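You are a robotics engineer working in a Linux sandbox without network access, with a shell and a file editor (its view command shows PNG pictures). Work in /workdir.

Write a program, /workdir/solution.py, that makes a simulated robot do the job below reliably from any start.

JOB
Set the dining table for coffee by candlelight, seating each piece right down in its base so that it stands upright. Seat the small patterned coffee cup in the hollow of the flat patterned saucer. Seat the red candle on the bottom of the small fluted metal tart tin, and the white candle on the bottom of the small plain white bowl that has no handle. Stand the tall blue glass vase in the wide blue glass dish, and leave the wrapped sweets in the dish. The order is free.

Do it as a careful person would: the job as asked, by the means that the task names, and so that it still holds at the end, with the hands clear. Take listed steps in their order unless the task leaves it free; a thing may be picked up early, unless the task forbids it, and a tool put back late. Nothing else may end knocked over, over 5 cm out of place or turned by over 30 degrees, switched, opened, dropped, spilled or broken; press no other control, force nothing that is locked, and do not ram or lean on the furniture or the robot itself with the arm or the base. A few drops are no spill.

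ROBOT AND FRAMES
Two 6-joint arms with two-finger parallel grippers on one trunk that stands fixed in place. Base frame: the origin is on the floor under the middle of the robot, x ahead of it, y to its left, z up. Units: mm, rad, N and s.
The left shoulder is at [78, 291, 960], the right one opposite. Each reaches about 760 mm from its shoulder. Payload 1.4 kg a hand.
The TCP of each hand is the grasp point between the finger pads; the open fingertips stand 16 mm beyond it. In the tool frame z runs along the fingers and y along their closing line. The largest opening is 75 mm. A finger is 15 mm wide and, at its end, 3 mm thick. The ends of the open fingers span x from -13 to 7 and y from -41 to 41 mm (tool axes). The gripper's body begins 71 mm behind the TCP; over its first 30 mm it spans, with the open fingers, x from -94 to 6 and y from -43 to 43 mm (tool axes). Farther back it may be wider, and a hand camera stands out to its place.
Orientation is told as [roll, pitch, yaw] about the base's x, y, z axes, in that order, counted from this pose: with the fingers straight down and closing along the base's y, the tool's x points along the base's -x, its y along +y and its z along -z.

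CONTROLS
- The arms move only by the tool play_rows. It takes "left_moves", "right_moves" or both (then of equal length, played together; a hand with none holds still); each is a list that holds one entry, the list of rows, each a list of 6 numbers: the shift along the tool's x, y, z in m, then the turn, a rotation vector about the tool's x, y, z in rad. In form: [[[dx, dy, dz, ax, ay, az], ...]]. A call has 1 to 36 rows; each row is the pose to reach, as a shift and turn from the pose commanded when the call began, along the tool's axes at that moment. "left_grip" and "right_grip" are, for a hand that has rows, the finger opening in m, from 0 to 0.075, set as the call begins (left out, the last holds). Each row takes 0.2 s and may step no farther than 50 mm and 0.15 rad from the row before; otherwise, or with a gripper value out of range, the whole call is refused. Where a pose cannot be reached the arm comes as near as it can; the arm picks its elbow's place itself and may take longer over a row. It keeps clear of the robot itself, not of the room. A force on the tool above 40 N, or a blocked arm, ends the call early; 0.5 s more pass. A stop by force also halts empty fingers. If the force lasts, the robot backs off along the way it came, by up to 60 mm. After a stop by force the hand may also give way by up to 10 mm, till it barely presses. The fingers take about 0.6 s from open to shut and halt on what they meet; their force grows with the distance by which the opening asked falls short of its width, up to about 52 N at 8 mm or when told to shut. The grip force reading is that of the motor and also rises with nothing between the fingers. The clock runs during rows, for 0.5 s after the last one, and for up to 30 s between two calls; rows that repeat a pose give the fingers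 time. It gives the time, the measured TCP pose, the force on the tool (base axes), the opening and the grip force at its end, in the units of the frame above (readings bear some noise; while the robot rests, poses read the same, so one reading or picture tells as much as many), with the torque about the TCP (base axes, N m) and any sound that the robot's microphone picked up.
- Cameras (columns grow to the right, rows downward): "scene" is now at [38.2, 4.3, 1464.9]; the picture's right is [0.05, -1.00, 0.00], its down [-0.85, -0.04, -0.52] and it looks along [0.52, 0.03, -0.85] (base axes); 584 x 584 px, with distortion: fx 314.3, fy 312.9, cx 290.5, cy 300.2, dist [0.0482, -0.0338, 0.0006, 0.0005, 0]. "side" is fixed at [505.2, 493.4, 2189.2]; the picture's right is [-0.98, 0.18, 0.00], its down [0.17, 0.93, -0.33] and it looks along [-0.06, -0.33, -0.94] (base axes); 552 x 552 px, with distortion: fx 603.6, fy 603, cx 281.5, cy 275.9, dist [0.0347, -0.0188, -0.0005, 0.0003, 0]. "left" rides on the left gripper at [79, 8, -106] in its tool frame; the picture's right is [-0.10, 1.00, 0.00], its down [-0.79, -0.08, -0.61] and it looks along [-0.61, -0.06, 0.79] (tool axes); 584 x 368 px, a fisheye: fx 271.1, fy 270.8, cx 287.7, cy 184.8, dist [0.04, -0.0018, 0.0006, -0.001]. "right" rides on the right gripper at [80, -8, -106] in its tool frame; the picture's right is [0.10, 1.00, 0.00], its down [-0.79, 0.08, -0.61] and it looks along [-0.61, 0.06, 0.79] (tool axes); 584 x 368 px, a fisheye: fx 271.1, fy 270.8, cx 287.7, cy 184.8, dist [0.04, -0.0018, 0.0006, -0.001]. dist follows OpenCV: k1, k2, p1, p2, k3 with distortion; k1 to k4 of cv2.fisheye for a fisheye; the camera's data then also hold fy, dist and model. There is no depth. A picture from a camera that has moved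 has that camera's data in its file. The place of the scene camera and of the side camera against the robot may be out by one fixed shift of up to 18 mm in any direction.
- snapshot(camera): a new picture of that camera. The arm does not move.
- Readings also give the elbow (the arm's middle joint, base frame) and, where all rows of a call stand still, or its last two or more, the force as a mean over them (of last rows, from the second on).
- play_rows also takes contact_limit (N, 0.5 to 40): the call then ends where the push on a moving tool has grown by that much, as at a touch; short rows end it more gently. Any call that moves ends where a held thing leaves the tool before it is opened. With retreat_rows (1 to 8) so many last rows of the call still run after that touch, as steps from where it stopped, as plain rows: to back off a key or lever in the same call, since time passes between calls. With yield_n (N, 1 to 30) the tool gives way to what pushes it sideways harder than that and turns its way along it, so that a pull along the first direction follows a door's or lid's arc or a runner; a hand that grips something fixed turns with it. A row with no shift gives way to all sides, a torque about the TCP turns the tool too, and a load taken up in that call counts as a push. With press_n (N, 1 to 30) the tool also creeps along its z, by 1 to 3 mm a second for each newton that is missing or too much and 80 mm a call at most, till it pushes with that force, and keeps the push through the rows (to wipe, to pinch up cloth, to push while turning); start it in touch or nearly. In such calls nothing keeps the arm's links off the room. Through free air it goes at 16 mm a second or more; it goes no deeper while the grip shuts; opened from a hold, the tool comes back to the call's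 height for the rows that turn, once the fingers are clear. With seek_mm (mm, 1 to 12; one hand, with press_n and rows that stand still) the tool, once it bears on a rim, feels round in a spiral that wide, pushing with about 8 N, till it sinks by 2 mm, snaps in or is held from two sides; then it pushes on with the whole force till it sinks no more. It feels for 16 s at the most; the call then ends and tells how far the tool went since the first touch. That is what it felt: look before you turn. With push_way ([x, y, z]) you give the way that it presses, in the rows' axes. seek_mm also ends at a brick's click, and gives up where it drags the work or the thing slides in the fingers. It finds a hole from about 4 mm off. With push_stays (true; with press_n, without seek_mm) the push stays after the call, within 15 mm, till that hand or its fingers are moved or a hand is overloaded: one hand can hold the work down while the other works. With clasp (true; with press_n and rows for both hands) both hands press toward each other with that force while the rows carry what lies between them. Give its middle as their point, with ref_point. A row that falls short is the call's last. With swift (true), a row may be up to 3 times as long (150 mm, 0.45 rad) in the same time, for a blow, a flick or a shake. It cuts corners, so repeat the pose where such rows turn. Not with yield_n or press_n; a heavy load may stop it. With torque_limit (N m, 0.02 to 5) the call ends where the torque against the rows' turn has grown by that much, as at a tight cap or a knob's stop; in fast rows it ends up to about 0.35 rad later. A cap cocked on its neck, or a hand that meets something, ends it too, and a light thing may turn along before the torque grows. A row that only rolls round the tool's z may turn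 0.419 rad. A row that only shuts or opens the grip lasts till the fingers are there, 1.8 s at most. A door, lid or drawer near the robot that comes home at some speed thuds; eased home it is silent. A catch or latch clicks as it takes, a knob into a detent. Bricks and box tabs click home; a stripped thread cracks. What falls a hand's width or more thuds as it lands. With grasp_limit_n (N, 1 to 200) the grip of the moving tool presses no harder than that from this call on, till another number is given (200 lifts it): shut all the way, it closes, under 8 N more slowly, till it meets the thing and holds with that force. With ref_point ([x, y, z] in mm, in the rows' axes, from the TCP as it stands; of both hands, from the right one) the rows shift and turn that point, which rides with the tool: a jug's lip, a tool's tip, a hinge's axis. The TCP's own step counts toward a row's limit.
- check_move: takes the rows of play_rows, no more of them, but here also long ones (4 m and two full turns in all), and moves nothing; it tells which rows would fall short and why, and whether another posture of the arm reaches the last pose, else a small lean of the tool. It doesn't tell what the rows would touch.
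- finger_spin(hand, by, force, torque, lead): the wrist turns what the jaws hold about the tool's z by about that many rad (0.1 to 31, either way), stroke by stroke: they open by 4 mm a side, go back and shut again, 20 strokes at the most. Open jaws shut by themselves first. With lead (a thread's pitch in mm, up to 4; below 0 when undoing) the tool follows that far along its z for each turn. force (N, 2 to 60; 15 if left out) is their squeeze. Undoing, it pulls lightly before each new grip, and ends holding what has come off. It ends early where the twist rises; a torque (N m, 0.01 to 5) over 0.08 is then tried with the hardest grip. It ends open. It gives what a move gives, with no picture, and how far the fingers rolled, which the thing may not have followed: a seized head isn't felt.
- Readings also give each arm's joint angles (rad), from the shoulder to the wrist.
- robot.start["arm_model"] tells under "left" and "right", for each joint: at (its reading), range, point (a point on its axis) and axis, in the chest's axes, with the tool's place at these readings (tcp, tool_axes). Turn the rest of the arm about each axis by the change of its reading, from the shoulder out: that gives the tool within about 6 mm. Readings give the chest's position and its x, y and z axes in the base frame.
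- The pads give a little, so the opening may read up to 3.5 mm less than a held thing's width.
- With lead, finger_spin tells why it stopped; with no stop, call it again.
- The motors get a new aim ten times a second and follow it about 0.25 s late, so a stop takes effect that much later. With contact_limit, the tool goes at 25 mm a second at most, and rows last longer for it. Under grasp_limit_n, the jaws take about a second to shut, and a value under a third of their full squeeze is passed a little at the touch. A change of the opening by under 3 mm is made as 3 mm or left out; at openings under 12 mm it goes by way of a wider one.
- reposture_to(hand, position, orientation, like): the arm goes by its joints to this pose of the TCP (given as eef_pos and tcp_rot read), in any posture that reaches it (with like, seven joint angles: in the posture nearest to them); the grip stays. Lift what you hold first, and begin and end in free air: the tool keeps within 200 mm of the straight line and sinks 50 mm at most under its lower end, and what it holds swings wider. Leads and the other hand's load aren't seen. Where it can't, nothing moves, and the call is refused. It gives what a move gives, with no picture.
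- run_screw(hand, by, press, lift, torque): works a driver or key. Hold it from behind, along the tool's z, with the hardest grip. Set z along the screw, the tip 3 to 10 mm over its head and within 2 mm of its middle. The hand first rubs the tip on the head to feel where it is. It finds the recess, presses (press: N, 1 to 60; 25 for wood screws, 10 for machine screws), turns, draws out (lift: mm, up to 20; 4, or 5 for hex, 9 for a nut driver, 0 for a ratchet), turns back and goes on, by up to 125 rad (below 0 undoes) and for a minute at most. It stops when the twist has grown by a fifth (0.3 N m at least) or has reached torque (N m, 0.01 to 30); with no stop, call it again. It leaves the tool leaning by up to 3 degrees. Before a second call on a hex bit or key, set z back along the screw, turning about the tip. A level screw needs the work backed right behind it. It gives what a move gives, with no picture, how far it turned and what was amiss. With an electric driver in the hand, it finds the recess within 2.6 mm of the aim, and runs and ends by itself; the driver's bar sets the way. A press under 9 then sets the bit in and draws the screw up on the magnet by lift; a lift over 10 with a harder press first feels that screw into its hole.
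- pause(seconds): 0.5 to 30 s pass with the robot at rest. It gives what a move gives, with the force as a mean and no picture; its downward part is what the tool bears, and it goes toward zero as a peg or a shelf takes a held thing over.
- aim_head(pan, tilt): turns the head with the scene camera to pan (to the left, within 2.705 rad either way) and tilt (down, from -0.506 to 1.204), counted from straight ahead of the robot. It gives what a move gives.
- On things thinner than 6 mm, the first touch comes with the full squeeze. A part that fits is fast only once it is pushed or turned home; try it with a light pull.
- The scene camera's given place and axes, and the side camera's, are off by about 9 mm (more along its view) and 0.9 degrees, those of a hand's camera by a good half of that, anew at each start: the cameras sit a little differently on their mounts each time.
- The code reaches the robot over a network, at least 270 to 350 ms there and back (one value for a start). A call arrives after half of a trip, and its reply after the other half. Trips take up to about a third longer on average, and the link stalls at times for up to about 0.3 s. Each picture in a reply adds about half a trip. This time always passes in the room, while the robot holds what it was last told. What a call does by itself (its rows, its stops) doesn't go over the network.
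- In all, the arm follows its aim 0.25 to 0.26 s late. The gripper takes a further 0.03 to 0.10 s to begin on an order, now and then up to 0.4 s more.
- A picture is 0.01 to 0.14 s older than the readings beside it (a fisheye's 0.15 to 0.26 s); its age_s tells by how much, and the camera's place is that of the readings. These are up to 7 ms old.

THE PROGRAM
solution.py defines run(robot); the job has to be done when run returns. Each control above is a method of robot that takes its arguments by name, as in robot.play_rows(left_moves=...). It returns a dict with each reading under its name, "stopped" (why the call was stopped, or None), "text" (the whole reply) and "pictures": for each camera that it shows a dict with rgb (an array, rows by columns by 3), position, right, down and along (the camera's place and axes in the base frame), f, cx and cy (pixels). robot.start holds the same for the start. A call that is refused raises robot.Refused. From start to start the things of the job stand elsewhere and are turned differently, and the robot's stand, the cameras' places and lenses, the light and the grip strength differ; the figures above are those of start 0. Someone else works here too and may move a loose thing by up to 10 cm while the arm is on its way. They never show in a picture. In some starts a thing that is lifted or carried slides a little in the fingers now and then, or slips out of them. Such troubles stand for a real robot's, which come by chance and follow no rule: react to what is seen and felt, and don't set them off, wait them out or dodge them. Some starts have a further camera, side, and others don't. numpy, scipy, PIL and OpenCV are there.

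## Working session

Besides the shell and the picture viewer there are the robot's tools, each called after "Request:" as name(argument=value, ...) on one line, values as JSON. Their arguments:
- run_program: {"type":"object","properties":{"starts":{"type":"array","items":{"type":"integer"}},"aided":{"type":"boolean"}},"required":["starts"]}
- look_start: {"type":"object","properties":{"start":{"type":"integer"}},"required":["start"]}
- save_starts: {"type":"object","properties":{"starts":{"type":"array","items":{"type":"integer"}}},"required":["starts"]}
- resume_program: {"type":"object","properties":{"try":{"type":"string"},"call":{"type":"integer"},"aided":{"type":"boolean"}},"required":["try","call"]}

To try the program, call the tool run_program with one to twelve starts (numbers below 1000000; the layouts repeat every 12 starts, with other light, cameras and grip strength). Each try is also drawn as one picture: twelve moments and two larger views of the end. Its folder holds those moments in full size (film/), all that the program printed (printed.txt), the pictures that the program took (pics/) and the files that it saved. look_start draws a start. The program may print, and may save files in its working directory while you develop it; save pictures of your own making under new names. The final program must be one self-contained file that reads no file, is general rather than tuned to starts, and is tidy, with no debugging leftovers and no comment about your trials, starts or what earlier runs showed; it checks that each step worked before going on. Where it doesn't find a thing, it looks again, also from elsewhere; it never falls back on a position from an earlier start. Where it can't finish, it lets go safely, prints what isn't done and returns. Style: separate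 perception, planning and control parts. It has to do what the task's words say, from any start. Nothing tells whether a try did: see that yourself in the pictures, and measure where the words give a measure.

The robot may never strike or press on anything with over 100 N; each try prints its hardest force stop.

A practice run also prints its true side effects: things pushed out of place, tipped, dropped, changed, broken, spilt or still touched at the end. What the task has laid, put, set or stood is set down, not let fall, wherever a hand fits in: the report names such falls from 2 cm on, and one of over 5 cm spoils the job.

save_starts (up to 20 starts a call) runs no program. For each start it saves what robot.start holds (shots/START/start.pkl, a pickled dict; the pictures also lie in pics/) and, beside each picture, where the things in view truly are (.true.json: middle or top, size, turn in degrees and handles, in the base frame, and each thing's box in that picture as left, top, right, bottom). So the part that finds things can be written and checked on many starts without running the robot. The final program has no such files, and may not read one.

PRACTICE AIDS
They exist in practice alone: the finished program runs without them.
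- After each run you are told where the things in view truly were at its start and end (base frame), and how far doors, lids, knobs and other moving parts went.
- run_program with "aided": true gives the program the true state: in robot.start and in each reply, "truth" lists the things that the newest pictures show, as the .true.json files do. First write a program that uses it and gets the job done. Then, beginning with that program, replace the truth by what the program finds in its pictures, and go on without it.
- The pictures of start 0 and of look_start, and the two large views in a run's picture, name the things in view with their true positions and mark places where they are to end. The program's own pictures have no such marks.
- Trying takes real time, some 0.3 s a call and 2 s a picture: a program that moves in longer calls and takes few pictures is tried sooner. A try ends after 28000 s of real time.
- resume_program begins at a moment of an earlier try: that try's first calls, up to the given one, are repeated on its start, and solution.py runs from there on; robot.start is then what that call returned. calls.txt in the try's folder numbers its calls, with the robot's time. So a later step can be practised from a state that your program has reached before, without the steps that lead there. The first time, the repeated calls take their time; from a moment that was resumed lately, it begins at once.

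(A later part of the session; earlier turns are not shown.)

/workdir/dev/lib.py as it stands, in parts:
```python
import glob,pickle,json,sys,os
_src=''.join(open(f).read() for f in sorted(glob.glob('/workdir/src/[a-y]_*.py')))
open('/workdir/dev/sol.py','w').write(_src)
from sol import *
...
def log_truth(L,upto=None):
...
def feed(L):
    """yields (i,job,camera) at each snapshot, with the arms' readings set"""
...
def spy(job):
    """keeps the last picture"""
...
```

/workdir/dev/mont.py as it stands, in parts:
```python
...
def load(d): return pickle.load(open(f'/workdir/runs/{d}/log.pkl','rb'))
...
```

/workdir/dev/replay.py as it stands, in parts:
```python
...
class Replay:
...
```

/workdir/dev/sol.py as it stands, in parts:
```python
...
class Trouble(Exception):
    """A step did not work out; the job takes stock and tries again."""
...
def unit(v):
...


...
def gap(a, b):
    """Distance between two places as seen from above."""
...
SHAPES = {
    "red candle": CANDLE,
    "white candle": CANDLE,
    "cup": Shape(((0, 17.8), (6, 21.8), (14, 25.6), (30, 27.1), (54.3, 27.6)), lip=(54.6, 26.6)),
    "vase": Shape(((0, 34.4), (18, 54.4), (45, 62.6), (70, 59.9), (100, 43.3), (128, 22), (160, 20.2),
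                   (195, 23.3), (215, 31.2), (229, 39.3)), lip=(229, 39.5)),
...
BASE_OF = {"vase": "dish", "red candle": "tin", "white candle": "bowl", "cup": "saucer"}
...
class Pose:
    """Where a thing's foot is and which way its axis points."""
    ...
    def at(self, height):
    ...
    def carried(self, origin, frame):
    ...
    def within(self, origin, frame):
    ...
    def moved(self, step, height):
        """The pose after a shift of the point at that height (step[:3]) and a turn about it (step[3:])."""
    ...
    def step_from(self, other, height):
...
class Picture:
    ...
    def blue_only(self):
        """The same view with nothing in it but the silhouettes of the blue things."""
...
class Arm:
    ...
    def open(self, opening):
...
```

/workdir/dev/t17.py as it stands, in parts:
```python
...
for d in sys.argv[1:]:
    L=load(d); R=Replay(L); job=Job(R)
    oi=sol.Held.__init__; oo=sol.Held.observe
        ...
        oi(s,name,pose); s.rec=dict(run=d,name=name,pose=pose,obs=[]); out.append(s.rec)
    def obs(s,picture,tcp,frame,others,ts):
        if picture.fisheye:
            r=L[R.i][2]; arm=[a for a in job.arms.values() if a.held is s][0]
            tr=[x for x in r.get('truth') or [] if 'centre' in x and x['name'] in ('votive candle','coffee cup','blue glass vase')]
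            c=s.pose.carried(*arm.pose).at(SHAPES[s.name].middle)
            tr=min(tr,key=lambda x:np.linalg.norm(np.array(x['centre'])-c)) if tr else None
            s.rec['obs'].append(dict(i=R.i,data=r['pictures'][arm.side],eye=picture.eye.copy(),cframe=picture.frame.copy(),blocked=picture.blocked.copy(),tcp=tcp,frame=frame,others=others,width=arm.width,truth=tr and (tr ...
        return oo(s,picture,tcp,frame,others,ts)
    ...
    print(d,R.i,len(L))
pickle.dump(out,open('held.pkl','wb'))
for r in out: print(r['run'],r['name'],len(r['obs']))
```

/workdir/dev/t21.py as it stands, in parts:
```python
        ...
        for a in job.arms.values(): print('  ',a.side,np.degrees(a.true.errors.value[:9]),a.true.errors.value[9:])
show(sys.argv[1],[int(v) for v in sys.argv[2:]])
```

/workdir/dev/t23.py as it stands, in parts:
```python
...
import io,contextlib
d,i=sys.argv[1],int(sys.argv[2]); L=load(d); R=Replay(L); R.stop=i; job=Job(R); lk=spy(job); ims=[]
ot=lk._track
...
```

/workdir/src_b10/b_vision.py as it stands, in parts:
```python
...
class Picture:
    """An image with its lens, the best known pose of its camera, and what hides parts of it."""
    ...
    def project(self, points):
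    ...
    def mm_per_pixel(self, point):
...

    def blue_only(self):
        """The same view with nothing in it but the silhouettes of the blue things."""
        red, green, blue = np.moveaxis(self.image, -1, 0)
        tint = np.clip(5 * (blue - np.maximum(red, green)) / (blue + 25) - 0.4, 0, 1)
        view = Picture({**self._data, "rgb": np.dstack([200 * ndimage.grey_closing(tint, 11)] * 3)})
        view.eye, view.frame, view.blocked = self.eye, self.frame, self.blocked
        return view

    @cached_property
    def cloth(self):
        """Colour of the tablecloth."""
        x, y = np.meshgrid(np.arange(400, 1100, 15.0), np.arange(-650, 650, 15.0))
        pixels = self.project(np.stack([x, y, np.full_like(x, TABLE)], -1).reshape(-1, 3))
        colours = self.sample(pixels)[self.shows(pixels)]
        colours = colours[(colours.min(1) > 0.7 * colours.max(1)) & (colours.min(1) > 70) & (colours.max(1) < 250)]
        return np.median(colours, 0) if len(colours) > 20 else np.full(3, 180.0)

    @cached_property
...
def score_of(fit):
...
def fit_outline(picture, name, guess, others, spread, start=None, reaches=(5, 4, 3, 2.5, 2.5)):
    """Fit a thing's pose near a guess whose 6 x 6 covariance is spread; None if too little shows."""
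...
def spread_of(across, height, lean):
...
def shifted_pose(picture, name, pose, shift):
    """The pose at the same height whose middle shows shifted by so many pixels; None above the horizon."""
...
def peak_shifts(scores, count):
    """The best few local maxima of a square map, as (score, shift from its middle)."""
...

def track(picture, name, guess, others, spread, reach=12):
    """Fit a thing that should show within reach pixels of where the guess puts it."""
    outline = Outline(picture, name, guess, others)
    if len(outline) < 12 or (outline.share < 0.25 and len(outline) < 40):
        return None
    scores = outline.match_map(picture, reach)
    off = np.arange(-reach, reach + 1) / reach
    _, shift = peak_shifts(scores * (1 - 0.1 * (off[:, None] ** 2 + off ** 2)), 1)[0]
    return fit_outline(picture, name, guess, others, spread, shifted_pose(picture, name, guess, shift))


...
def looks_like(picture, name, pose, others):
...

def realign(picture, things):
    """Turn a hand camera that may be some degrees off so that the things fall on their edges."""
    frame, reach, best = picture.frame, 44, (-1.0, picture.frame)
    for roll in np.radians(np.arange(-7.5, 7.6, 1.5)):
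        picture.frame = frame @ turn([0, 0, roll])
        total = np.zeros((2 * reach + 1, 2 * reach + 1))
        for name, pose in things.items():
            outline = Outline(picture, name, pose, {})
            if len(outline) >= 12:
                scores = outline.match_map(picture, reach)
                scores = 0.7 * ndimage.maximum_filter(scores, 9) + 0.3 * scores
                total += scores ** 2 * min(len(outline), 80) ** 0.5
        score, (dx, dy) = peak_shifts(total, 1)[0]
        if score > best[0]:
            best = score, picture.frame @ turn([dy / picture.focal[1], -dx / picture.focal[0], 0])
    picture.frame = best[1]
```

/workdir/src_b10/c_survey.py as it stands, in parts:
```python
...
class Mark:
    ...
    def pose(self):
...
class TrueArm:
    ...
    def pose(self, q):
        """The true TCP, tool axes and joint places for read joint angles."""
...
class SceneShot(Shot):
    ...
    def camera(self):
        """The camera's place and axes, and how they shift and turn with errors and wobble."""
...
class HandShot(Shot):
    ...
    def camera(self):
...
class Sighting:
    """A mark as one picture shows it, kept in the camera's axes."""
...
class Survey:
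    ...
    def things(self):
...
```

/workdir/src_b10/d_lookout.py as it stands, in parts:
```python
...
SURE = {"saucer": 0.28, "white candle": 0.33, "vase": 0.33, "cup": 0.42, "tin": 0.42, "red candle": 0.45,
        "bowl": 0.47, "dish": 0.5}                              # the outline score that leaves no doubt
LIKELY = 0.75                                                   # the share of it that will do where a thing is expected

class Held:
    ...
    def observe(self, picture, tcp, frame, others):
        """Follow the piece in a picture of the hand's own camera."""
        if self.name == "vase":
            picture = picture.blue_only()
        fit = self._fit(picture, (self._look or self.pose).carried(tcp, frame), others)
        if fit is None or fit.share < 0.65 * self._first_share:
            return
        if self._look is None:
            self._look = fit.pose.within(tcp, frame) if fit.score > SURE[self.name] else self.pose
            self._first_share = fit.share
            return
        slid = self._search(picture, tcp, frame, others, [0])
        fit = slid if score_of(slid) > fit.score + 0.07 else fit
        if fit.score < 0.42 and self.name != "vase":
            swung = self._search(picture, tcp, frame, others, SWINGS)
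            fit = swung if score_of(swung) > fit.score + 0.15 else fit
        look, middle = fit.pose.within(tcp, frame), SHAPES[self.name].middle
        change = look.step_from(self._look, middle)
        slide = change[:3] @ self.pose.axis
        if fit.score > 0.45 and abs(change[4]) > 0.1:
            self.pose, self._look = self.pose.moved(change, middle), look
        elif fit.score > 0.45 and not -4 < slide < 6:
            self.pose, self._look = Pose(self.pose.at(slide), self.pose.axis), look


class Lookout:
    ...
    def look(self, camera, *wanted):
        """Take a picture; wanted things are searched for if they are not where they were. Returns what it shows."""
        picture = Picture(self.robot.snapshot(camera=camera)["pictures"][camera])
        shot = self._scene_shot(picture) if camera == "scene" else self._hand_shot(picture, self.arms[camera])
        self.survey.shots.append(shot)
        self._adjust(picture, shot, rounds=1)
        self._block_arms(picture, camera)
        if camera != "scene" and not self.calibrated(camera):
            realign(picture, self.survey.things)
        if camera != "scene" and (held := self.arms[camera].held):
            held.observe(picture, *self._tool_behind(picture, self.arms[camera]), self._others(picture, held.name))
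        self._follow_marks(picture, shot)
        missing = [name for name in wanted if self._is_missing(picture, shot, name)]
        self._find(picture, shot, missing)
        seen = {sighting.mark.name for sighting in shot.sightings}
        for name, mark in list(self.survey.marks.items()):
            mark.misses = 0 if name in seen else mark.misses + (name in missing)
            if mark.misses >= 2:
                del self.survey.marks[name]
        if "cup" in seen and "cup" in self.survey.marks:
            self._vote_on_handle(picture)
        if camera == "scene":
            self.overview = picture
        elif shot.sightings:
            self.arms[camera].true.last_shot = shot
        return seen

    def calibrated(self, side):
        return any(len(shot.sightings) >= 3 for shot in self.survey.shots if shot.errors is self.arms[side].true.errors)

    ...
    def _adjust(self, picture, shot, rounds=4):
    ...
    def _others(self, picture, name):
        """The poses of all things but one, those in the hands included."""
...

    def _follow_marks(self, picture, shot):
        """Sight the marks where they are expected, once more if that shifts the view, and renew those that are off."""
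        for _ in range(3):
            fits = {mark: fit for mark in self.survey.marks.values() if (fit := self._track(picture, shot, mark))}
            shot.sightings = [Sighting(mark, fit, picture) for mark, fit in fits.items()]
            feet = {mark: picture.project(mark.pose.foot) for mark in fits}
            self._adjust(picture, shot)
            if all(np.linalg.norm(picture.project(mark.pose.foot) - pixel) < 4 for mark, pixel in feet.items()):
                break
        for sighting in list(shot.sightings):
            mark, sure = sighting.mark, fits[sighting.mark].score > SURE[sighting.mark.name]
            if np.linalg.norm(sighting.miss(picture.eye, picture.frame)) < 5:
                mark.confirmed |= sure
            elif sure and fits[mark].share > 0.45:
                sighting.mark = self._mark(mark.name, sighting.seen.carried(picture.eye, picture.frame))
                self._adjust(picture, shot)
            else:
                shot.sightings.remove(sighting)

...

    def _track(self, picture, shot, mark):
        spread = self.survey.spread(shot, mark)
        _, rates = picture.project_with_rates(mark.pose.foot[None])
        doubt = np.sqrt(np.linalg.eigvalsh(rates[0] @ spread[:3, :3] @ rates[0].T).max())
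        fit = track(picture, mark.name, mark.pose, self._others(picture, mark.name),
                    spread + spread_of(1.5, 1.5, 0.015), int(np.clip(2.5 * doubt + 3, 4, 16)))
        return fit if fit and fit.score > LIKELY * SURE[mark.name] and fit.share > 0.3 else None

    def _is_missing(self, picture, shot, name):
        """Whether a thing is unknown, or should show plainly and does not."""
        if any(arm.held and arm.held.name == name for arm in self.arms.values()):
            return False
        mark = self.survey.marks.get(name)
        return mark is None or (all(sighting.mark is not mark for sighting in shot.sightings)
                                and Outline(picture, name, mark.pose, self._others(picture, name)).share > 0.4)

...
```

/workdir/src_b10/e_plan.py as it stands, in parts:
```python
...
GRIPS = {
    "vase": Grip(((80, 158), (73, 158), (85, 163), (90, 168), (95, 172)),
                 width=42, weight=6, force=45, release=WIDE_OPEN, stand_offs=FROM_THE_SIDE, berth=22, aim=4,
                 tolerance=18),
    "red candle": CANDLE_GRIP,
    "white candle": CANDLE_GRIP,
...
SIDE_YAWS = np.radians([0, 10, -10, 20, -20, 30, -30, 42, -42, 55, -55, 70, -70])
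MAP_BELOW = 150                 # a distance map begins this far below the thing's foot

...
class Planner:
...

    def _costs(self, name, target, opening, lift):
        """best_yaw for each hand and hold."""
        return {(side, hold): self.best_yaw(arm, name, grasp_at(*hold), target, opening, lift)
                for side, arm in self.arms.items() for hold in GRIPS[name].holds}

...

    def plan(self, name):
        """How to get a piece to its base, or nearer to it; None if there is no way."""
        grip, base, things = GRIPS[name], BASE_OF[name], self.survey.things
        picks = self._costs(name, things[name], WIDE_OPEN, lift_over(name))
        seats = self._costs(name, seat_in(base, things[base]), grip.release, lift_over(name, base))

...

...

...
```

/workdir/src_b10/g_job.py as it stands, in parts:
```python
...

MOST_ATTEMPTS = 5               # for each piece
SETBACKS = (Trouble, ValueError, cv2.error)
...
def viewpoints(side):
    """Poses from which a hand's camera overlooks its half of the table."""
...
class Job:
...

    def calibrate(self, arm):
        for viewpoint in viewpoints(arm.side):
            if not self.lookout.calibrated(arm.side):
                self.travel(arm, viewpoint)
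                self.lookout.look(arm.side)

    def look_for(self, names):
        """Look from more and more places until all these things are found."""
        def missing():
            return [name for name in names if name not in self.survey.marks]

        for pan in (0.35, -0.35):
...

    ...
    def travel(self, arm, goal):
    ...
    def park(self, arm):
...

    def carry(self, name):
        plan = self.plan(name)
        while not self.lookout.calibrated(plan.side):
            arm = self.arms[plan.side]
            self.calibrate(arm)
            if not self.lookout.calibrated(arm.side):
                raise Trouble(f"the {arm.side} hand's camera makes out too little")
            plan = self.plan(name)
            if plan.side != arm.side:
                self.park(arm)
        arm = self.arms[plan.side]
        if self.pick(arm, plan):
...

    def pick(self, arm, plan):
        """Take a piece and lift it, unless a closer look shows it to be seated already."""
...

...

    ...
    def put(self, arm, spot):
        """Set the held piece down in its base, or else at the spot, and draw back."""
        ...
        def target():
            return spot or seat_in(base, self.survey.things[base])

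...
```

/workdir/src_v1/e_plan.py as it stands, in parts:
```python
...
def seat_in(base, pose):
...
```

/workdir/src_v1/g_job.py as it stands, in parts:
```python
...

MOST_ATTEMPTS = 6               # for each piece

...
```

View /workdir/view/a.png

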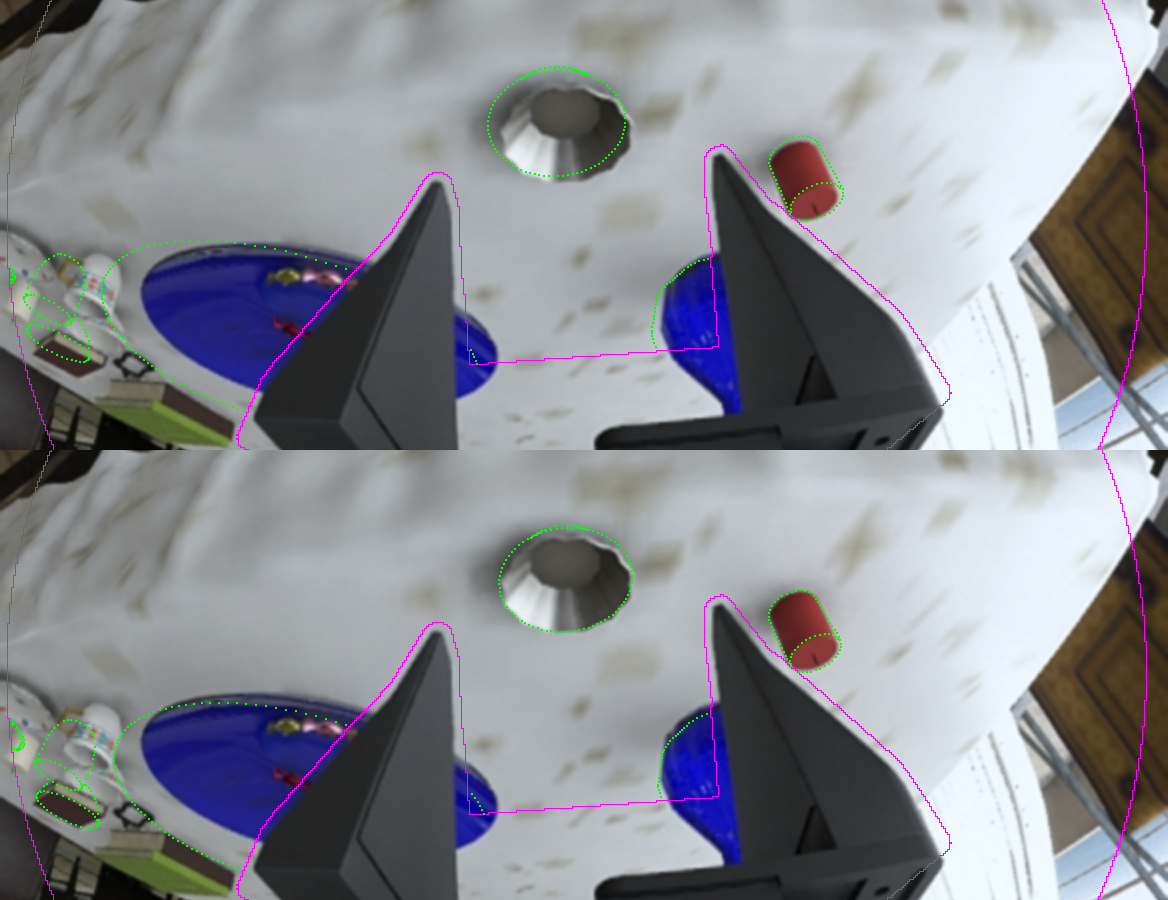

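```bash
cd /workdir; python3 - <<'E'
p='src/b_vision.py'; s=open(p).read()
s=s[:s.index('\n\ndef realign(')]
s=s.replace('''    _, shift = peak_shifts(scores * (1 - 0.1 * (off[:, None] ** 2 + off ** 2)), 1)[0]
    return fit_outline(picture, name, guess, others, spread, shifted_pose(picture, name, guess, shift))''',
'''    leads = peak_shifts(scores * (1 - 0.1 * (off[:, None] ** 2 + off ** 2)), 1 + reach // 20)
    return max((fit_outline(picture, name, guess, others, spread, shifted_pose(picture, name, guess, shift))
                for _, shift in leads), key=score_of)''')
s=s.replace("spread, reach=12):","spread, reach):")
open(p,'w').write(s)
p='src/d_lookout.py'; s=open(p).read()
s=s.replace('''        if camera != "scene" and not self.calibrated(camera):
            realign(picture, self.survey.things)
''','')
a=s.index('    def _follow_marks('); b=s.index('        for sighting in list(shot.sightings):')
s=s[:a]+'''    def _follow_marks(self, picture, shot):
        """Sight the marks where they are expected, and renew those that are off.

        Of those whose place in the picture is in doubt, only the plainest is taken at a time.
        """
        for _ in range(6):
            doubts = {mark: self.survey.doubt(shot, mark) for mark in self.survey.marks.values()}
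            fits = {mark: fit for mark in doubts if (fit := self._track(picture, shot, mark, doubts[mark]))}
            vague = sorted((mark for mark in fits if doubts[mark] > VAGUE), key=lambda m: fits[m].score / SURE[m.name])
            shot.sightings = [Sighting(mark, fit, picture) for mark, fit in fits.items() if mark not in vague[:-1]]
            feet = {mark: picture.project(mark.pose.foot) for mark in fits}
            self._adjust(picture, shot)
            if not vague and all(np.linalg.norm(picture.project(m.pose.foot) - feet[m]) < 4 for m in fits):
                break
'''+s[b:]
a=s.index('    def _track('); b=s.index('    def _is_missing(')
s=s[:a]+'''    def _track(self, picture, shot, mark, doubt):
        name, others = mark.name, self._others(picture, mark.name)
        reach = int(np.clip(3 * doubt / picture.mm_per_pixel(mark.pose.at(SHAPES[name].middle)) + 3, 4, 80))
        spread = self.survey.spread(shot, mark) + spread_of(1.5, 1.5, 0.015)
        fit = track(picture, name, mark.pose, others, spread, reach)
        if score_of(fit) < LIKELY * SURE[name] or fit.share < 0.3:
            return None
        return fit if doubt < VAGUE or looks_like(picture, name, fit.pose, others) else None

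'''+s[b:]
s=s.replace('''LIKELY = 0.75 ''','''VAGUE = 7.0                                                     # a thing's place in a view is in doubt from here on
LIKELY = 0.75 ''')
open(p,'w').write(s)
p='src/c_survey.py'; s=open(p).read()
s+='''
    def doubt(self, shot, mark):
        """How far from its expected place a mark may well show in a shot, across the line of sight."""
        way = unit(mark.pose.at(SHAPES[mark.name].middle) - shot.camera()[0])
        across = np.eye(3) - np.outer(way, way)
        return float(np.sqrt(np.linalg.eigvalsh(across @ self.spread(shot, mark)[:3, :3] @ across).max()))
'''
open(p,'w').write(s)
E
cd dev; cat > t24.py <<'E'
"""first scene picture + first three hand pictures of each arm"""
from lib import *
import time
for d in sys.argv[1:]:
    L=load(d); n={'left':0,'right':0,'scene':0}; out=d[-10:]+': '; T=log_truth(L,6); t0=time.time()
    for i,job,cam in feed(L):
        lk=job.lookout
        if cam=='scene':
            if n[cam]==0 or min(n['left'],1)+min(n['right'],1)==1 and job.arms['left'].pose[0][0]<300 and job.arms['right'].pose[0][0]<300: lk.look('scene',*SHAPES)
            n[cam]+=1; continue
        n[cam]+=1
        if n[cam]>2: continue
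        arm=job.arms[cam]; seen=lk.look(cam); sh=lk.survey.shots[-1]
        if n[cam]==1: e0=arm.true.errors.value.copy(); m0={k:v.foot for k,v in lk.survey.things.items()}; out+='\n   '+cam[0]+' '+''.join(sorted(k[0] if k!='dish' else 'D' for k in seen))
        else:
            nm=min(m0,key=lambda k:gap(m0[k],arm.pose[0]))
            now=lk.survey.things[nm].within(*arm.pose).foot; e1=arm.true.errors.value; arm.true.errors.value=e0; ls=arm.true.last_shot; arm.true.last_shot=None
            was=Pose(m0[nm]).within(*arm.pose).foot; arm.true.errors.value=e1; arm.true.last_shot=ls
            out+=' > %s %s %.0fmm J%s'%(''.join(sorted(k[0] if k!='dish' else 'D' for k in seen)),nm[:4],np.linalg.norm(now-was),np.degrees(e1[:6]))
        if n['left']>=2 and n['right']>=2: break
    print(out.replace('\n',''),'%.0fs'%(time.time()-t0))
E
python3 t24.py 010_start32 010_start26 010_start27 010_start29 & python3 t24.py 010_start30 010_start31 010_start33 010_start34; wait
```

```text
10_start30:    l Dbcrstv > v tin 7mm J[-0.8 -1.2  0.9  1.   0.2  1.8]   r Dbcsvw > bsw whit 4mm J[ 1.1 -0.5  0.   1.   0.7 -1.9] 7s
10_start31:    l Dbcrt > v red  9mm J[ 0.7  0.3 -0.8  1.5 -0.4 -0.6]   r Dbcsvw > bsw whit 11mm J[-0.2 -0.6 -0.2  4.   2.7  2.5] 8s
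10_start33:    l Dbcrstv > Dv tin 9mm J[ 0.2 -1.5  1.  -1.5  2.3 -3.6]   r Dbcsvw > bsw whit 5mm J[-0.1 -0.1 -0.4  0.4 -0.8  1.4] 6s
10_start34:    l Dbcrt > Dv tin 7mm J[ 0.9  0.4 -0.4  3.3  0.8  0.8]   r Dbcstvw > bw whit 8mm J[-0.6 -2.8  1.2  0.5 -0.5 -1.1] 7sTraceback (most recent call last):
  File "/workdir/dev/t24.py", line 2, in <module>
    from lib import *
  File "/workdir/dev/lib.py", line 6, in <module>
    np.set_printoptions(precision=1,suppress=True,linewidth=200)
    ^^
NameError: name 'np' is not defined
```

```bash
cd /workdir/dev; python3 - <<'E'
s=open('lib.py').read()
s=s.replace("open('/workdir/dev/sol.py','w').write(_src)","open('/workdir/dev/sol.%d'%os.getpid(),'w').write(_src); os.replace('/workdir/dev/sol.%d'%os.getpid(),'/workdir/dev/sol.py')")
s=s.replace("glob.glob('/workdir/src/[a-y]_*.py')","glob.glob('/workdir/%s/[a-y]_*.py'%os.environ.get('SRC','src'))")
s="import sys; sys.dont_write_bytecode=True\n"+s
open('lib.py','w').write(s)
E
rm -rf __pycache__; export OMP_NUM_THREADS=1 OPENBLAS_NUM_THREADS=1; python3 t24.py 010_start32 010_start26 010_start27 010_start29 009_start{0,1,3,4} > /tmp/a & python3 t24.py 004_start{12,13,14,15,16,17,18,19,20,21,22,23} > /tmp/b; wait; cat /tmp/a /tmp/b
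```

```text
10_start32:    l Dbcrstw >  tin 0mm J[ 1.1 -1.3  1.3  3.2  0.9 -2.9]   r Dbcsvw > Dbcsw whit 10mm J[ 0.3 -1.1  0.2  1.4 -1.4  1.7] 8s
10_start26:    l bcrtv > v red  1mm J[ 0.1 -0.7  0.4 -0.9  0.3 -2.3]   r Dbcrstvw > Dbsw whit 3mm J[ 0.8 -0.3 -0.7  0.4  0.9 -4.1] 7s
10_start27:    l Dbrtv > Drtv red  9mm J[ 0.1 -0.7 -0.   0.5 -1.2  4.4]   r Dbcrstvw > Dbw whit 6mm J[-0.8 -0.8 -0.3  0.1 -1.9 -0.9] 6s
10_start29:    l Dbrtv > Dv tin 7mm J[-0.9 -1.4  0.9 -2.5 -0.7 -1.9]   r Dbcrstvw > Dbvw whit 4mm J[ 0.5 -0.6 -0.6 -0.9 -0.5  0.8] 6s
009_start0:    l Dbcrtv > v tin 4mm J[-1.  -0.1 -0.5 -0.4 -1.2  1.5]   r Dbcsvw > Dbsw whit 5mm J[ 0.1 -0.4 -0.3 -0.7 -1.4  0.3] 6s
009_start1:    l Dbcrtv > v tin 5mm J[-0.3  0.5 -0.4  3.1 -1.2  0.4]   r Dbcrstvw > bcsw whit 6mm J[-0.6 -0.8  0.6  1.9 -1.2 -0.8] 8s
009_start3:    l Dbrtv > Dv tin 7mm J[-0.1 -0.2 -0.5  0.5 -1.2  4.2]   r Dbcrstw > bw whit 6mm J[-1.3 -1.4 -0.6  0.9 -2.  -0.9] 7s
009_start4:    l Dbcrstv > v red  4mm J[-0.4 -1.4  1.  -1.1 -0.7 -1.5]   r Dbcsvw > Dbsw whit 6mm J[-0.5 -2.1  1.1 -2.7 -3.2 -2.7] 7s
04_start12:    l Dbcrtv > Dbcrstvw tin 2mm J[-0.  -0.3 -0.5 -0.3 -1.2  1.4]   r Dbcsvw > Dbcrstvw cup 3mm J[-1.  -0.2 -0.7 -0.5 -1.5 -0.1] 6s
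04_start13:    l Dbcrt > Dbcrstvw tin 3mm J[-1.3  0.5 -0.4  2.9 -1.1 -0.6]   r Dbcstvw > Dbcrst cup 1mm J[ 0.2  0.9 -1.2  2.3 -0.4  0.1] 6s
04_start14:    l Dbcrtv > Dbcstw tin 2mm J[-0.5 -0.4 -0.5 -0.6  0.2 -3. ]   r Dbcstw > Dbcrstvw cup 3mm J[ 0.4  0.6 -1.4  0.7  0.8 -4.4] 5s
04_start15:    l Dbrtv > Dbcrstvw tin 5mm J[-1.7 -0.1 -0.5  0.6 -1.5  3.1]   r Dbcstvw > Dbcrtv cup 1mm J[-0.5  0.6 -1.6  0.5 -1.6 -1.3] 5s
04_start16:    l Dbcrstv > Dcsw tin 5mm J[-1.4  0.6 -0.8 -1.1 -0.9 -2.1]   r Dbcsw > Dbcrstvw sauc 2mm J[-0.4  0.8 -1.9 -1.5 -2.5 -2.8] 4s
04_start17:    l Dbrtvw > Dbcstvw tin 4mm J[-0.3 -0.5 -1.  -2.  -0.6 -2. ]   r Dbcstvw > Dbcrstw cup 3mm J[-1.2  0.1 -1.  -0.9 -1.3 -1. ] 5s
04_start18:    l Dbcrstv > Dbcrstvw tin 2mm J[-0.6  0.3 -1.   1.5 -0.1  0.1]   r Dbcsvw > Dbcrst cup 2mm J[ 0.   0.1 -0.2  1.4  0.6 -2. ] 5s
04_start19:    l Dbcrt > Dcrstvw tin 3mm J[-0.5  0.4 -0.5  1.4 -0.7 -1.8]   r Dbcsw > Dbcrstvw cup 3mm J[-0.5  0.9 -0.4  3.6  2.7  2.5] 6s
04_start20:    l Dbcrstw > Dbcrstvw tin 2mm J[-0.1  0.1 -0.3  2.6  0.7 -4.5]   r Dbcsvw > Dbcrstvw cup 3mm J[-0.5  0.  -1.   1.9 -1.2  1.4] 6s
04_start21:    l Dbcrstv > Dbcsvw tin 4mm J[ 0.1 -0.1 -1.  -1.2  2.2 -3.9]   r Dbcsw > Dbcrstv cup 2mm J[-0.9  0.4 -0.9  0.5 -0.6  1.4] 5s
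04_start22:    l Dbcrt > Dbcrstvw tin 3mm J[-1.7  0.3 -0.2  3.6  0.1 -1.3]   r Dbcsvw > Dbcrtvw cup 2mm J[ 1.1  0.4 -1.2  0.   0.2 -0.7] 5s
04_start23:    l Dbcrt > Dbcrstvw tin 3mm J[-0.9  0.2 -1.3 -0.1  0.7  1. ]   r Dbcsw > Dbcrtv cup 2mm J[-0.   1.  -1.8 -0.9 -0.8  0.9] 5s
```

```bash
cd /workdir/dev; export OMP_NUM_THREADS=1; cat > t25.py <<'E'
"""vase in hand pictures: plain vs blue"""
from lib import *
for d in sys.argv[1:]:
    L=load(d); out=d[-10:]+': '; k=0
    for i,job,cam in feed(L):
        lk=spy(job)
        if cam=='scene': lk.look('scene',*SHAPES); continue
        arm=job.arms[cam]
        if arm.width<70 or k>5: break
        lk.look(cam); k+=1; p=lk.pic; m=lk.survey.marks['vase']; sp=spread_of(5,.5,.005)
        fs=[track(q,'vase',m.pose,lk._others(p,'vase'),sp,10) for q in (p,p.blue_only())]
        out+='\n  %d '%i+' '.join('%.2f sh%.2f %s'%(f.score,f.share,(f.pose.foot-m.pose.foot)[:2]) if f else '-' for f in fs)+' %s'%m.pose.foot[:2]
    print(out)
E
python3 t25.py 010_start32 010_start26 010_start31 > /tmp/a & python3 t25.py 010_start29 010_start33 > /tmp/b; wait; cat /tmp/a /tmp/b
```

```text
10_start32: 
  5 - - [712.7 391.8]
  7 0.36 sh0.55 [-11.1 -11. ] 0.85 sh0.55 [  6.2 -11.1] [712.6 391.9]
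  11 0.36 sh0.52 [-12.9 -13.8] 0.84 sh0.52 [  4.1 -14. ] [713.1 392. ]
  15 0.75 sh0.48 [-0.7  0.3] 0.82 sh0.48 [ 1.1 -0.2] [722.3 396.1]
  19 0.74 sh0.39 [-0.8  0.4] 0.85 sh0.38 [ 1.3 -0.1] [722.5 396.2]
  23 0.73 sh0.75 [0.6 1.4] 0.76 sh0.75 [-0.8 -2.4] [722.7 397.4]
10_start26: 
  9 0.68 sh0.69 [-0.4 -0.3] 0.68 sh0.69 [3.4 2.1] [604.2 511.9]
  11 0.48 sh0.61 [1.3 0.4] 0.78 sh0.61 [2.2 1.1] [606.6 515.3]
  13 0.47 sh0.60 [0.3 0.1] 0.77 sh0.60 [0.5 0.3] [607.3 515.1]
  15 0.49 sh0.64 [0.1 0.4] 0.72 sh0.65 [0.8 0.4] [608.4 514.8]
  17 0.49 sh0.47 [ 0.5 -0.1] 0.60 sh0.47 [ 0.2 -0. ] [608.4 515.1]
10_start31: 
  5 0.84 sh0.25 [1.1 0.9] 0.85 sh0.25 [6.4 1.6] [659.7 382.1]
  7 0.56 sh0.62 [-1.2 -0.5] 0.79 sh0.63 [6.5 0.6] [655.1 386.6]
  9 0.53 sh0.52 [-5.4 -1.4] 0.53 sh0.52 [2.8 0.6] [654.  385.4]
  11 0.38 sh0.57 [10.4  3.9] 0.61 sh0.58 [9.2 0.6] [652.7 385.9]
  13 0.49 sh0.47 [0.5 0.1] 0.37 sh0.46 [-0.4 -2.3] [652.8 386.5]
10_start29: 
  5 0.76 sh0.44 [-0.2  0.1] 0.84 sh0.44 [ 3.3 -0.6] [694.8 237.4]
  7 0.54 sh0.62 [-0.3 -0. ] 0.77 sh0.63 [ 2.2 -0.1] [696.  234.5]
  9 0.50 sh0.59 [-0.2 -0.2] 0.75 sh0.59 [-0.3  0.6] [698.8 233.6]
  11 0.46 sh0.61 [0.5 0.2] 0.66 sh0.61 [0.3 0.7] [701.7 232.6]
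  13 0.41 sh0.46 [-0.4  0.1] 0.63 sh0.46 [-0.9  0.7] [700.7 232.3]
10_start33: 
  5 0.81 sh0.40 [-0.4 -0.1] 0.84 sh0.38 [5.3 1.2] [625.1 378.2]
  7 0.51 sh0.61 [-2.6 -1. ] 0.80 sh0.62 [5.9 1.1] [627.2 383.5]
  9 0.56 sh0.54 [1.3 0.1] 0.77 sh0.54 [0.8 0. ] [628.2 383.6]
  11 0.52 sh0.59 [-1.6 -1.1] 0.56 sh0.59 [-4.2 -2.9] [629.6 383.1]
  14 0.43 sh0.43 [0.5 0.2] 0.56 sh0.44 [ 1.8 -0.5] [631.5 383.1]
```

```bash
cd /workdir; export OMP_NUM_THREADS=1; python3 - <<'E'
p='src/b_vision.py'; s=open(p).read()
s=s.replace("np.clip(5 * (blue - np.maximum(red, green)) / (blue + 25) - 0.4, 0, 1)","np.clip(9 * (blue - np.maximum(red, green)) / (blue + 25) - 0.5, 0, 1)")
open(p,'w').write(s)
p='src/d_lookout.py'; s=open(p).read()
s=s.replace('''        fit = track(picture, name, mark.pose, others, spread, reach)
''','''        fit = track(picture.clearest_for(name), name, mark.pose, others, spread, reach)
''')
s=s.replace('''        if self.name == "vase":
            picture = picture.blue_only()
''','''        picture = picture.clearest_for(self.name)
''')
open(p,'w').write(s)
p='src/b_vision.py'; s=open(p).read()
a=s.index('    def blue_only('); b=s.index('    @cached_property\n    def cloth')
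s=s[:a]+'''    def clearest_for(self, name):
        """The view to fit a thing in. From near by the vase is full of reflections, so only its blue counts."""
        if name != "vase" or not self.fisheye:
            return self
        view = self._blue_only
        view.eye, view.frame, view.blocked = self.eye, self.frame, self.blocked
        return view

    @cached_property
    def _blue_only(self):
        red, green, blue = np.moveaxis(self.image, -1, 0)
        tint = np.clip(9 * (blue - np.maximum(red, green)) / (blue + 25) - 0.5, 0, 1)
        return Picture({**self._data, "rgb": np.dstack([200 * ndimage.grey_closing(tint, 11)] * 3)})

'''+s[b:]
open(p,'w').write(s)
E
cd dev; sed -i "s/p.blue_only()/p.clearest_for('vase')/" t25.py; python3 t25.py 010_start32 010_start26 010_start31 > /tmp/a & python3 t25.py 010_start29 010_start33 > /tmp/b; wait; cat /tmp/a /tmp/b; python3 t18.py vase | sed 's/\[0/[/g'
```

```text
10_start32: 
  5 - - [712.7 391.8]
  7 0.42 sh0.56 [-10.4  -0.4] 0.87 sh0.56 [0.5 0. ] [716.5 397.6]
  11 0.43 sh0.53 [-10.5  -0.7] 0.85 sh0.53 [ 0.1 -0. ] [717.  397.9]
  15 0.76 sh0.48 [-1.1  0.2] 0.83 sh0.48 [-0.8  0.1] [722.6 395.4]
  19 0.75 sh0.39 [-1.4  0.4] 0.85 sh0.39 [-0.9  0.2] [722.6 395.3]
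  23 0.73 sh0.75 [1.2 3.5] 0.74 sh0.75 [-1.  -1.1] [722.3 397.1]
10_start26: 
  9 0.68 sh0.69 [-2.  -1.5] 0.70 sh0.69 [1.  0.6] [606.4 514.4]
  11 0.49 sh0.61 [0.6 0.1] 0.83 sh0.61 [0.9 0.7] [608.3 516.8]
  13 0.41 sh0.61 [5.8 3.5] 0.81 sh0.61 [0.3 0.4] [610.2 516.3]
  15 0.50 sh0.65 [-0.   0.4] 0.74 sh0.65 [0.4 0.3] [611.8 515.8]
  17 0.48 sh0.49 [2.8 0.6] 0.65 sh0.48 [0.4 0.3] [611.3 515.5]
10_start31: 
  5 0.84 sh0.25 [1.1 0.9] 0.87 sh0.25 [5.8 0.9] [659.7 382.1]
  7 0.61 sh0.62 [-3.   0.1] 0.84 sh0.63 [0.6 0.1] [657.8 388.2]
  9 0.51 sh0.53 [-7.9 -1. ] 0.78 sh0.54 [1.  0.2] [658.7 387.7]
  11 0.49 sh0.59 [1.1 1.7] 0.75 sh0.59 [-0.5 -0. ] [658.1 387.7]
  13 0.37 sh0.50 [5.2 0.7] 0.55 sh0.50 [1.8 0.4] [657.8 387.7]
10_start29: 
  5 0.77 sh0.45 [-2.   0.5] 0.85 sh0.44 [0.3 0.1] [694.2 237.4]
  7 0.52 sh0.63 [-0.2 -0.1] 0.84 sh0.63 [ 1.2 -0. ] [697.2 234.3]
  9 0.46 sh0.60 [0.4 0.2] 0.84 sh0.60 [-0.3  0.3] [700.4 233.2]
  11 0.46 sh0.62 [-0.3 -0.5] 0.73 sh0.61 [-0.6  0.4] [701.  232.4]
  13 0.40 sh0.46 [-0.5 -0.7] 0.69 sh0.46 [-0.7  0.1] [698.5 232.4]
10_start33: 
  5 0.81 sh0.40 [-3.9 -1.1] 0.84 sh0.38 [ 1.  -0.1] [626.4 378.7]
  7 0.56 sh0.62 [1.5 0.6] 0.83 sh0.61 [0.2 0. ] [632.4 383.2]
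  9 0.56 sh0.55 [0.7 0.2] 0.82 sh0.55 [-0.1  0.2] [633.6 382.5]
  11 0.44 sh0.60 [2.2 2. ] 0.82 sh0.60 [-0.1  0.1] [634.7 382. ]
  14 0.42 sh0.44 [3.1 0.1] 0.63 sh0.43 [-0.6 -0.2] [634.8 382.3]
0 vase: [ 0/0] [S 0/2] [S 8/8] [S 8/8] [S 8/8] 
1 vase: [ 0/0] [S 0/2] [S 0/4] [S 0/3] [S 0/3] 
3 vase: [ 0/0] [S 0/3] 
3 vase: [ 0/0] [S 0/2] [S 8/14] [S 8/13] [S 8/14] [S 8/14] 
4 vase: [ 0/0] [S 0/2] [S 0/4] [S 0/4] [S 0/4] [S 0/4] [S 0/2] [S 0/2] 
```

```bash
cd /workdir/dev; export OMP_NUM_THREADS=1; SRC=src_b10 python3 replay.py 010_start31 13 34 | cut -c1-170; SRC=src_b10 python3 replay.py 010_start33 14 35 | cut -c1-170
```

```text
13 look l v vase[652.4 387.1 816. ] 
15 look l  held[652.4 386.9 816.3] l0.1 in[160.   -0.4  15.8] 
16 l  to[ 652.  387. 1009.] err[-2.  -0.6 -6.3] w42.5 F[ 2.  0. -2.]
17 look l  held[647.  385.9 842. ] l1.3 in[160.   -0.4  15.8] | TRUE ss vase [654, 398, 954] t2
18 l  to[ 637.   39. 1011.] err[-1.8 -2.  -3.9] w42.5 F[ 1. -1. -2.]
19 look l  dish[636.9  38.4 816. ] held[633.5  37.7 846. ] l0.8 in[160.   -0.4  15.8] | TRUE ss vase [645, 48, 957] t1
20 look s Dbcsw dish[636.1  38.5 816. ] held[633.3  37.5 846.1] l0.8 in[160.   -0.4  15.8] | TRUE ss vase [645, 48, 956] t1
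21 l  to[636.  39. 993.] err[1.6 3.1 0.3] w42.5 F[-3.  0. -2.]
22 look l  dish[636.1  38.5 816. ] held[637.9  41.7 832.3] l0.0 in[160.   -0.4  15.8] | TRUE ss vase [647, 51, 943] t1
23 look s Dbcsw dish[635.8  38.5 816. ] held[637.8  41.7 832.3] l0.0 in[160.   -0.4  15.8] 
24 l T to[636.  39. 977.] err[ 1.6 -1.3 10.3] w42.5 F[ 0.  0. -1.]
25 look l  dish[635.8  38.5 816. ] held[641.8  35.1 826.7] l1.7 in[160.   -0.4  15.8] | TRUE ss vase [649, 49, 938] t1
26 look s Dbcsw dish[635.6  38.4 816. ] held[641.7  35.  826.7] l1.7 in[160.   -0.4  15.8] 
29 l  to[582.  62. 996.] err[-1.2  0.8 -4.6] w74.5 F[ 4. -1. -1.]
30 look l v vase[639.7  35.1 823.9] l0.9 | TRUE ss vase [651, 49, 937] t0
31 l  to[ 528.   87. 1006.] err[1.6 4.2 1.3] w74.5 F[ 3. -2.  2.]
32 look l v vase[638.8  35.  823.8] l0.9 
33 l  to[ 240.  480. 1030.] err[ 0.3 -3.  -0.7] w74.5 F[-1. -4. -2.]
34 look s Dbcrstvw 
34 l  to[455. 358. 930.] err[-217.1  118.7   99.7] w74.5 F0
end
14 look l v vase[631.5 383.1 816. ] 
16 look l  held[631.3 385.3 816.3] l0.1 in[160.7   0.1  12.8] | TRUE ss vase [626, 379, 931] t1
17 l  to[ 632.  386. 1009.] err[-0.3  0.4 -1.3] w49.0 F[ 1. -1.  1.]
18 look l  held[630.2 386.2 838.1] l0.5 in[169.4   0.1  13.5] | TRUE ss vase [619, 376, 945] t7
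19 l  to[ 647.   54. 1020.] err[-0.5 -1.6 -2.5] w49.0 F[-4.  2. -1.]
20 look l  dish[646.4  53.8 816. ] held[645.2  53.  847.7] l0.6 in[169.4   0.1  13.5] | TRUE ss vase [634, 50, 955] t7
21 look s Dbcsw dish[646.8  53.9 816. ] held[645.2  53.2 847.7] l0.5 in[169.4   0.1  13.5] 
22 l  to[ 647.   54. 1002.] err[1.6 3.  0.7] w49.0 F[-1.  0. -1.]
23 look l b dish[645.7  54.4 816. ] held[649.5  62.  832.3] l0.2 in[169.4   0.1  13.5] | TRUE ss vase [636, 51, 940] t7
24 look s Dbcsw dish[646.   54.5 816. ] held[649.7  62.4 832.4] l0.2 in[169.4   0.1  13.5] 
25 l  to[ 647.   54. 1002.] err[-0.2 -0.4  0.2] w49.0 F[ 0.  0. -2.]
26 look l b dish[645.2  55.  816. ] held[647.6  55.8 833.3] l0.6 in[169.4   0.1  13.5] | TRUE ss vase [634, 47, 940] t6
27 look s Dbcsw dish[645.5  55.1 816. ] held[647.7  56.2 833.4] l0.6 in[169.4   0.1  13.5] 
28 l T to[646.  55. 986.] err[ 3.3 -0.5 16. ] w49.0 F[ 2. -1. -2.]
29 look l  dish[645.5  55.1 816. ] held[656.6  52.9 832.3] l2.6 in[169.4   0.1  13.5] | TRUE ss vase [639, 44, 939] t4
30 look s Dbcsw dish[645.6  55.2 816. ] held[656.7  53.2 832.3] l2.6 in[169.4   0.1  13.5] 
33 l  to[ 594.   79. 1009.] err[1.3 3.1 1.7] w74.8 F[ 4. -1. -1.]
34 look l v vase[651.8  53.4 825.8] l0.9 | TRUE ss vase [631, 46, 937] t0
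35 l  to[ 538.  102. 1019.] err[-0.8 -1.6  0.5] w74.8 F[ 4. -1. -1.]
end
```

```bash
cd /workdir/dev; export OMP_NUM_THREADS=1; mv held.pkl held9.pkl; python3 - <<'E'
s=open('t17.py').read()
s=s.replace("frame,others,ts)","frame,others)").replace("'held.pkl'","sys.argv[1]").replace("sys.argv[1:]","sys.argv[2:]").replace("for r in out: print(r['run'],r['name'],len(r['obs']))","")
s=s.replace("R=Replay(L);","R=Replay(L); R.stop=min(R.stop,50) if '27' not in d else R.stop;")
open('t17.py','w').write(s)
E
cp lib.py lib10.py; SRC=src_b10 python3 t17.py h1.pkl 010_start{26,29,30,31,33} & SRC=src_b10 python3 t17.py h2.pkl 010_start{27,34}; wait; rm lib10.py
python3 - <<'E'
from lib import *
a=sum((pickle.load(open(f,'rb')) for f in ('held9.pkl','h1.pkl','h2.pkl')),[]); pickle.dump(a,open('held.pkl','wb'))
E
cat > t26.py <<'E'
from lib import *
for r in pickle.load(open('held.pkl','rb')):
    if r['name']!='vase': continue
    look=None; s='%s '%r['run'][-2:]
    for o in r['obs']:
        p=Picture(o['data']); p.eye,p.frame,p.blocked=o['eye'],o['cframe'],o['blocked']; p=p.clearest_for('vase')
        g=(look or r['pose']).carried(o['tcp'],o['frame']); a=np.r_[g.axis,0,0,0]; y=o['frame'][:,1]
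        sw=np.r_[np.cross(y,g.at(115)-o['tcp']),y]
        sp=spread_of(1,1,.02)+100*np.outer(a,a)+.01*np.outer(sw,sw)
        f=max((track(p,'vase',Pose(g.at(-d),g.axis),o['others'],sp,8) for d in (0,7,14)),key=score_of)
        if f is None: s+='[-] '; continue
        l=f.pose.within(o['tcp'],o['frame']); look=look or l
        d=l.step_from(look,160); new=r['pose'].moved(d,160).carried(o['tcp'],o['frame']); old=r['pose'].carried(o['tcp'],o['frame'])
        s+='[%.2f s%.0f sw%.0f ro%.0f|l%.0f/%.0f t%s] '%(f.score,-d[:3]@look.axis,np.degrees(d[4]),np.degrees(d[5]),np.degrees(old.lean),np.degrees(new.lean),o['truth'] and o['truth'][1])
    print(s)
E
python3 t26.py
```

```text
010_start27 147 148
010_start34 50 120
010_start26 50 121
010_start29 50 115
010_start30 50 116
010_start31 50 121
010_start33 50 119
t0 [0.60 s0 sw0 ro0|l0/0 t0] [0.60 s1 sw1 ro0|l0/1 t1] [0.66 s7 sw1 ro1|l0/2 t3] [0.63 s8 sw2 ro1|l1/1 t2] [0.63 s8 sw2 ro0|l1/2 t2] 
t1 [0.61 s0 sw0 ro0|l0/0 t0] [0.63 s-0 sw-0 ro-0|l1/0 t1] [0.58 s-8 sw-3 ro-0|l5/7 t3] [0.46 s-9 sw-2 ro0|l2/4 t1] [0.39 s-3 sw1 ro-0|l3/2 t0] 
t3 [0.57 s0 sw0 ro0|l0/0 t0] [0.57 s3 sw4 ro0|l1/4 t1] 
t3 [0.62 s0 sw0 ro0|l0/0 t0] [0.61 s3 sw2 ro-1|l1/3 t1] [0.83 s7 sw-3 ro-0|l0/3 t5] [0.89 s8 sw-1 ro-0|l14/15 t9] [0.79 s6 sw-4 ro-1|l2/1 t7] [0.44 s17 sw3 ro-1|l5/8 t10] 
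t4 [0.69 s0 sw0 ro0|l0/0 t0] [0.67 s1 sw1 ro-0|l1/1 t1] [0.20 s10 sw-1 ro0|l7/6 t7] [0.68 s-1 sw0 ro-1|l3/4 t4] [0.57 s-4 sw-1 ro0|l7/6 t8] [0.68 s-0 sw1 ro-1|l3/2 t4] [0.70 s0 sw1 ro-1|l2/1 t2] [0.67 s-0 sw1 ro-1|l3/2 t3] 
26 [0.63 s0 sw0 ro0|l0/0 t0] [0.63 s0 sw0 ro-0|l1/1 t1] [0.52 s2 sw6 ro0|l0/5 t1] [0.55 s2 sw5 ro0|l0/5 t1] [0.48 s2 sw6 ro0|l2/5 t1] 
29 [0.41 s0 sw0 ro0|l0/0 t0] [0.50 s1 sw-3 ro-0|l0/3 t1] [0.66 s1 sw-2 ro-0|l1/1 t2] [0.63 s2 sw-1 ro0|l0/1 t1] [0.62 s2 sw-0 ro-0|l1/2 t1] 
30 [0.69 s0 sw0 ro0|l0/0 t0] [0.68 s0 sw1 ro-0|l1/2 t1] [0.74 s1 sw1 ro-1|l1/2 t1] [0.73 s1 sw1 ro-1|l1/1 t0] [0.70 s1 sw1 ro-0|l2/1 t1] 
31 [0.55 s0 sw0 ro0|l0/0 t0] [0.56 s1 sw1 ro-0|l1/2 t2] [0.63 s-1 sw-0 ro1|l1/1 t1] [0.61 s-1 sw1 ro0|l0/1 t1] [0.62 s0 sw2 ro0|l2/0 t1] 
33 [0.56 s0 sw0 ro0|l0/0 t1] [0.64 s12 sw2 ro-1|l0/2 t7] [0.84 s11 sw-1 ro-2|l1/2 t7] [0.84 s11 sw-1 ro-2|l0/2 t7] [0.84 s11 sw-2 ro-2|l0/3 t6] [0.84 s10 sw-3 ro-2|l3/6 t4] 
27 [0.63 s0 sw0 ro0|l0/0 t0] [0.62 s0 sw0 ro-0|l1/1 t2] [0.25 s-2 sw6 ro1|l0/7 t5] [0.20 s8 sw-1 ro-1|l1/2 t4] [0.31 s-4 sw3 ro0|l2/1 t3] 
27 [0.60 s0 sw0 ro0|l0/0 t1] [0.57 s-3 sw-1 ro0|l1/0 t2] [0.55 s-1 sw1 ro-1|l0/1 t2] [0.46 s-1 sw1 ro-1|l1/2 t3] [0.45 s0 sw2 ro-1|l0/2 t2] 
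34 [0.66 s0 sw0 ro0|l0/0 t0] [0.62 s2 sw3 ro-1|l1/4 t1] [0.77 s-0 sw2 ro-0|l0/3 t1] [0.75 s-1 sw2 ro-0|l0/2 t1] [0.71 s1 sw3 ro1|l1/2 t1] 
```

```bash
cd /workdir; python3 - <<'E'
p='src/g_job.py'; s=open(p).read()
a=s.index('    def calibrate('); b=s.index('    def look_for(')
s=s[:a]+'''    def calibrate(self, arm):
        """Have a hand's camera look at the known things, which tells how that arm truly lies."""
        for viewpoint in viewpoints(arm.side):
            if not self.lookout.calibrated(arm.side):
                self.travel(arm, viewpoint)
                self.lookout.look(arm.side)
        self.park(arm)
        if not self.lookout.calibrated(arm.side):
            raise Trouble(f"the {arm.side} hand's camera makes out too little")

'''+s[b:]
a=s.index('    def plan(self, name):'); b=s.index('    def pick(')
s=s[:a]+'''    def carry(self, name):
        for arm in self.arms.values():
            self.calibrate(arm)
        self.look_for([name, BASE_OF[name]])
        plan = self.planner.plan(name)
        if plan is None:
            raise Trouble("no hand can take it to its base")
        if self.pick(self.arms[plan.side], plan):
            self.put(self.arms[plan.side], plan.spot)

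'''+s[b:]
s=s.replace("MOST_ATTEMPTS = 5 ","MOST_ATTEMPTS = 6 ")
s=s.replace("return spot or seat_in(base, self.survey.things[base])","return spot or self.planner.seat(held.name)")
open(p,'w').write(s)
p='src/e_plan.py'; s=open(p).read()
s=s.replace('''    def _costs(self''','''    def seat(self, name):
        """Where a piece is to stand in its base: in the middle, or a little short of it at the end of the reach."""
        middle = seat_in(BASE_OF[name], self.survey.things[BASE_OF[name]]).foot
        way = min(((middle - arm.chain.pivot) * [1, 1, 0] for arm in self.arms.values()), key=np.linalg.norm)
        return Pose(middle - unit(way) * np.clip(np.linalg.norm(way) - EASY_REACH, 0, 0.6 * GRIPS[name].tolerance))

    def _costs(self''')
s=s.replace("seats = self._costs(name, seat_in(base, things[base]), grip.release","seats = self._costs(name, self.seat(name), grip.release")
s=s.replace('''MAP_BELOW = 150 ''','''EASY_REACH = 752                # from the axis of an arm's first joint
MAP_BELOW = 150 ''')
open(p,'w').write(s)
p='src/d_lookout.py'; s=open(p).read()
s=s.replace('''        return any(len(shot.sightings) >= 3 for shot in self.survey.shots if shot.errors is self.arms[side].true.errors)''',
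'''        errors = self.arms[side].true.errors
        return sum(len(shot.sightings) for shot in self.survey.shots if shot.errors is errors) >= 4''')
open(p,'w').write(s)
E
dev/build.sh dev; rm -rf src_b11; cp -r src src_b11
```

```text
1893 solution.py
```

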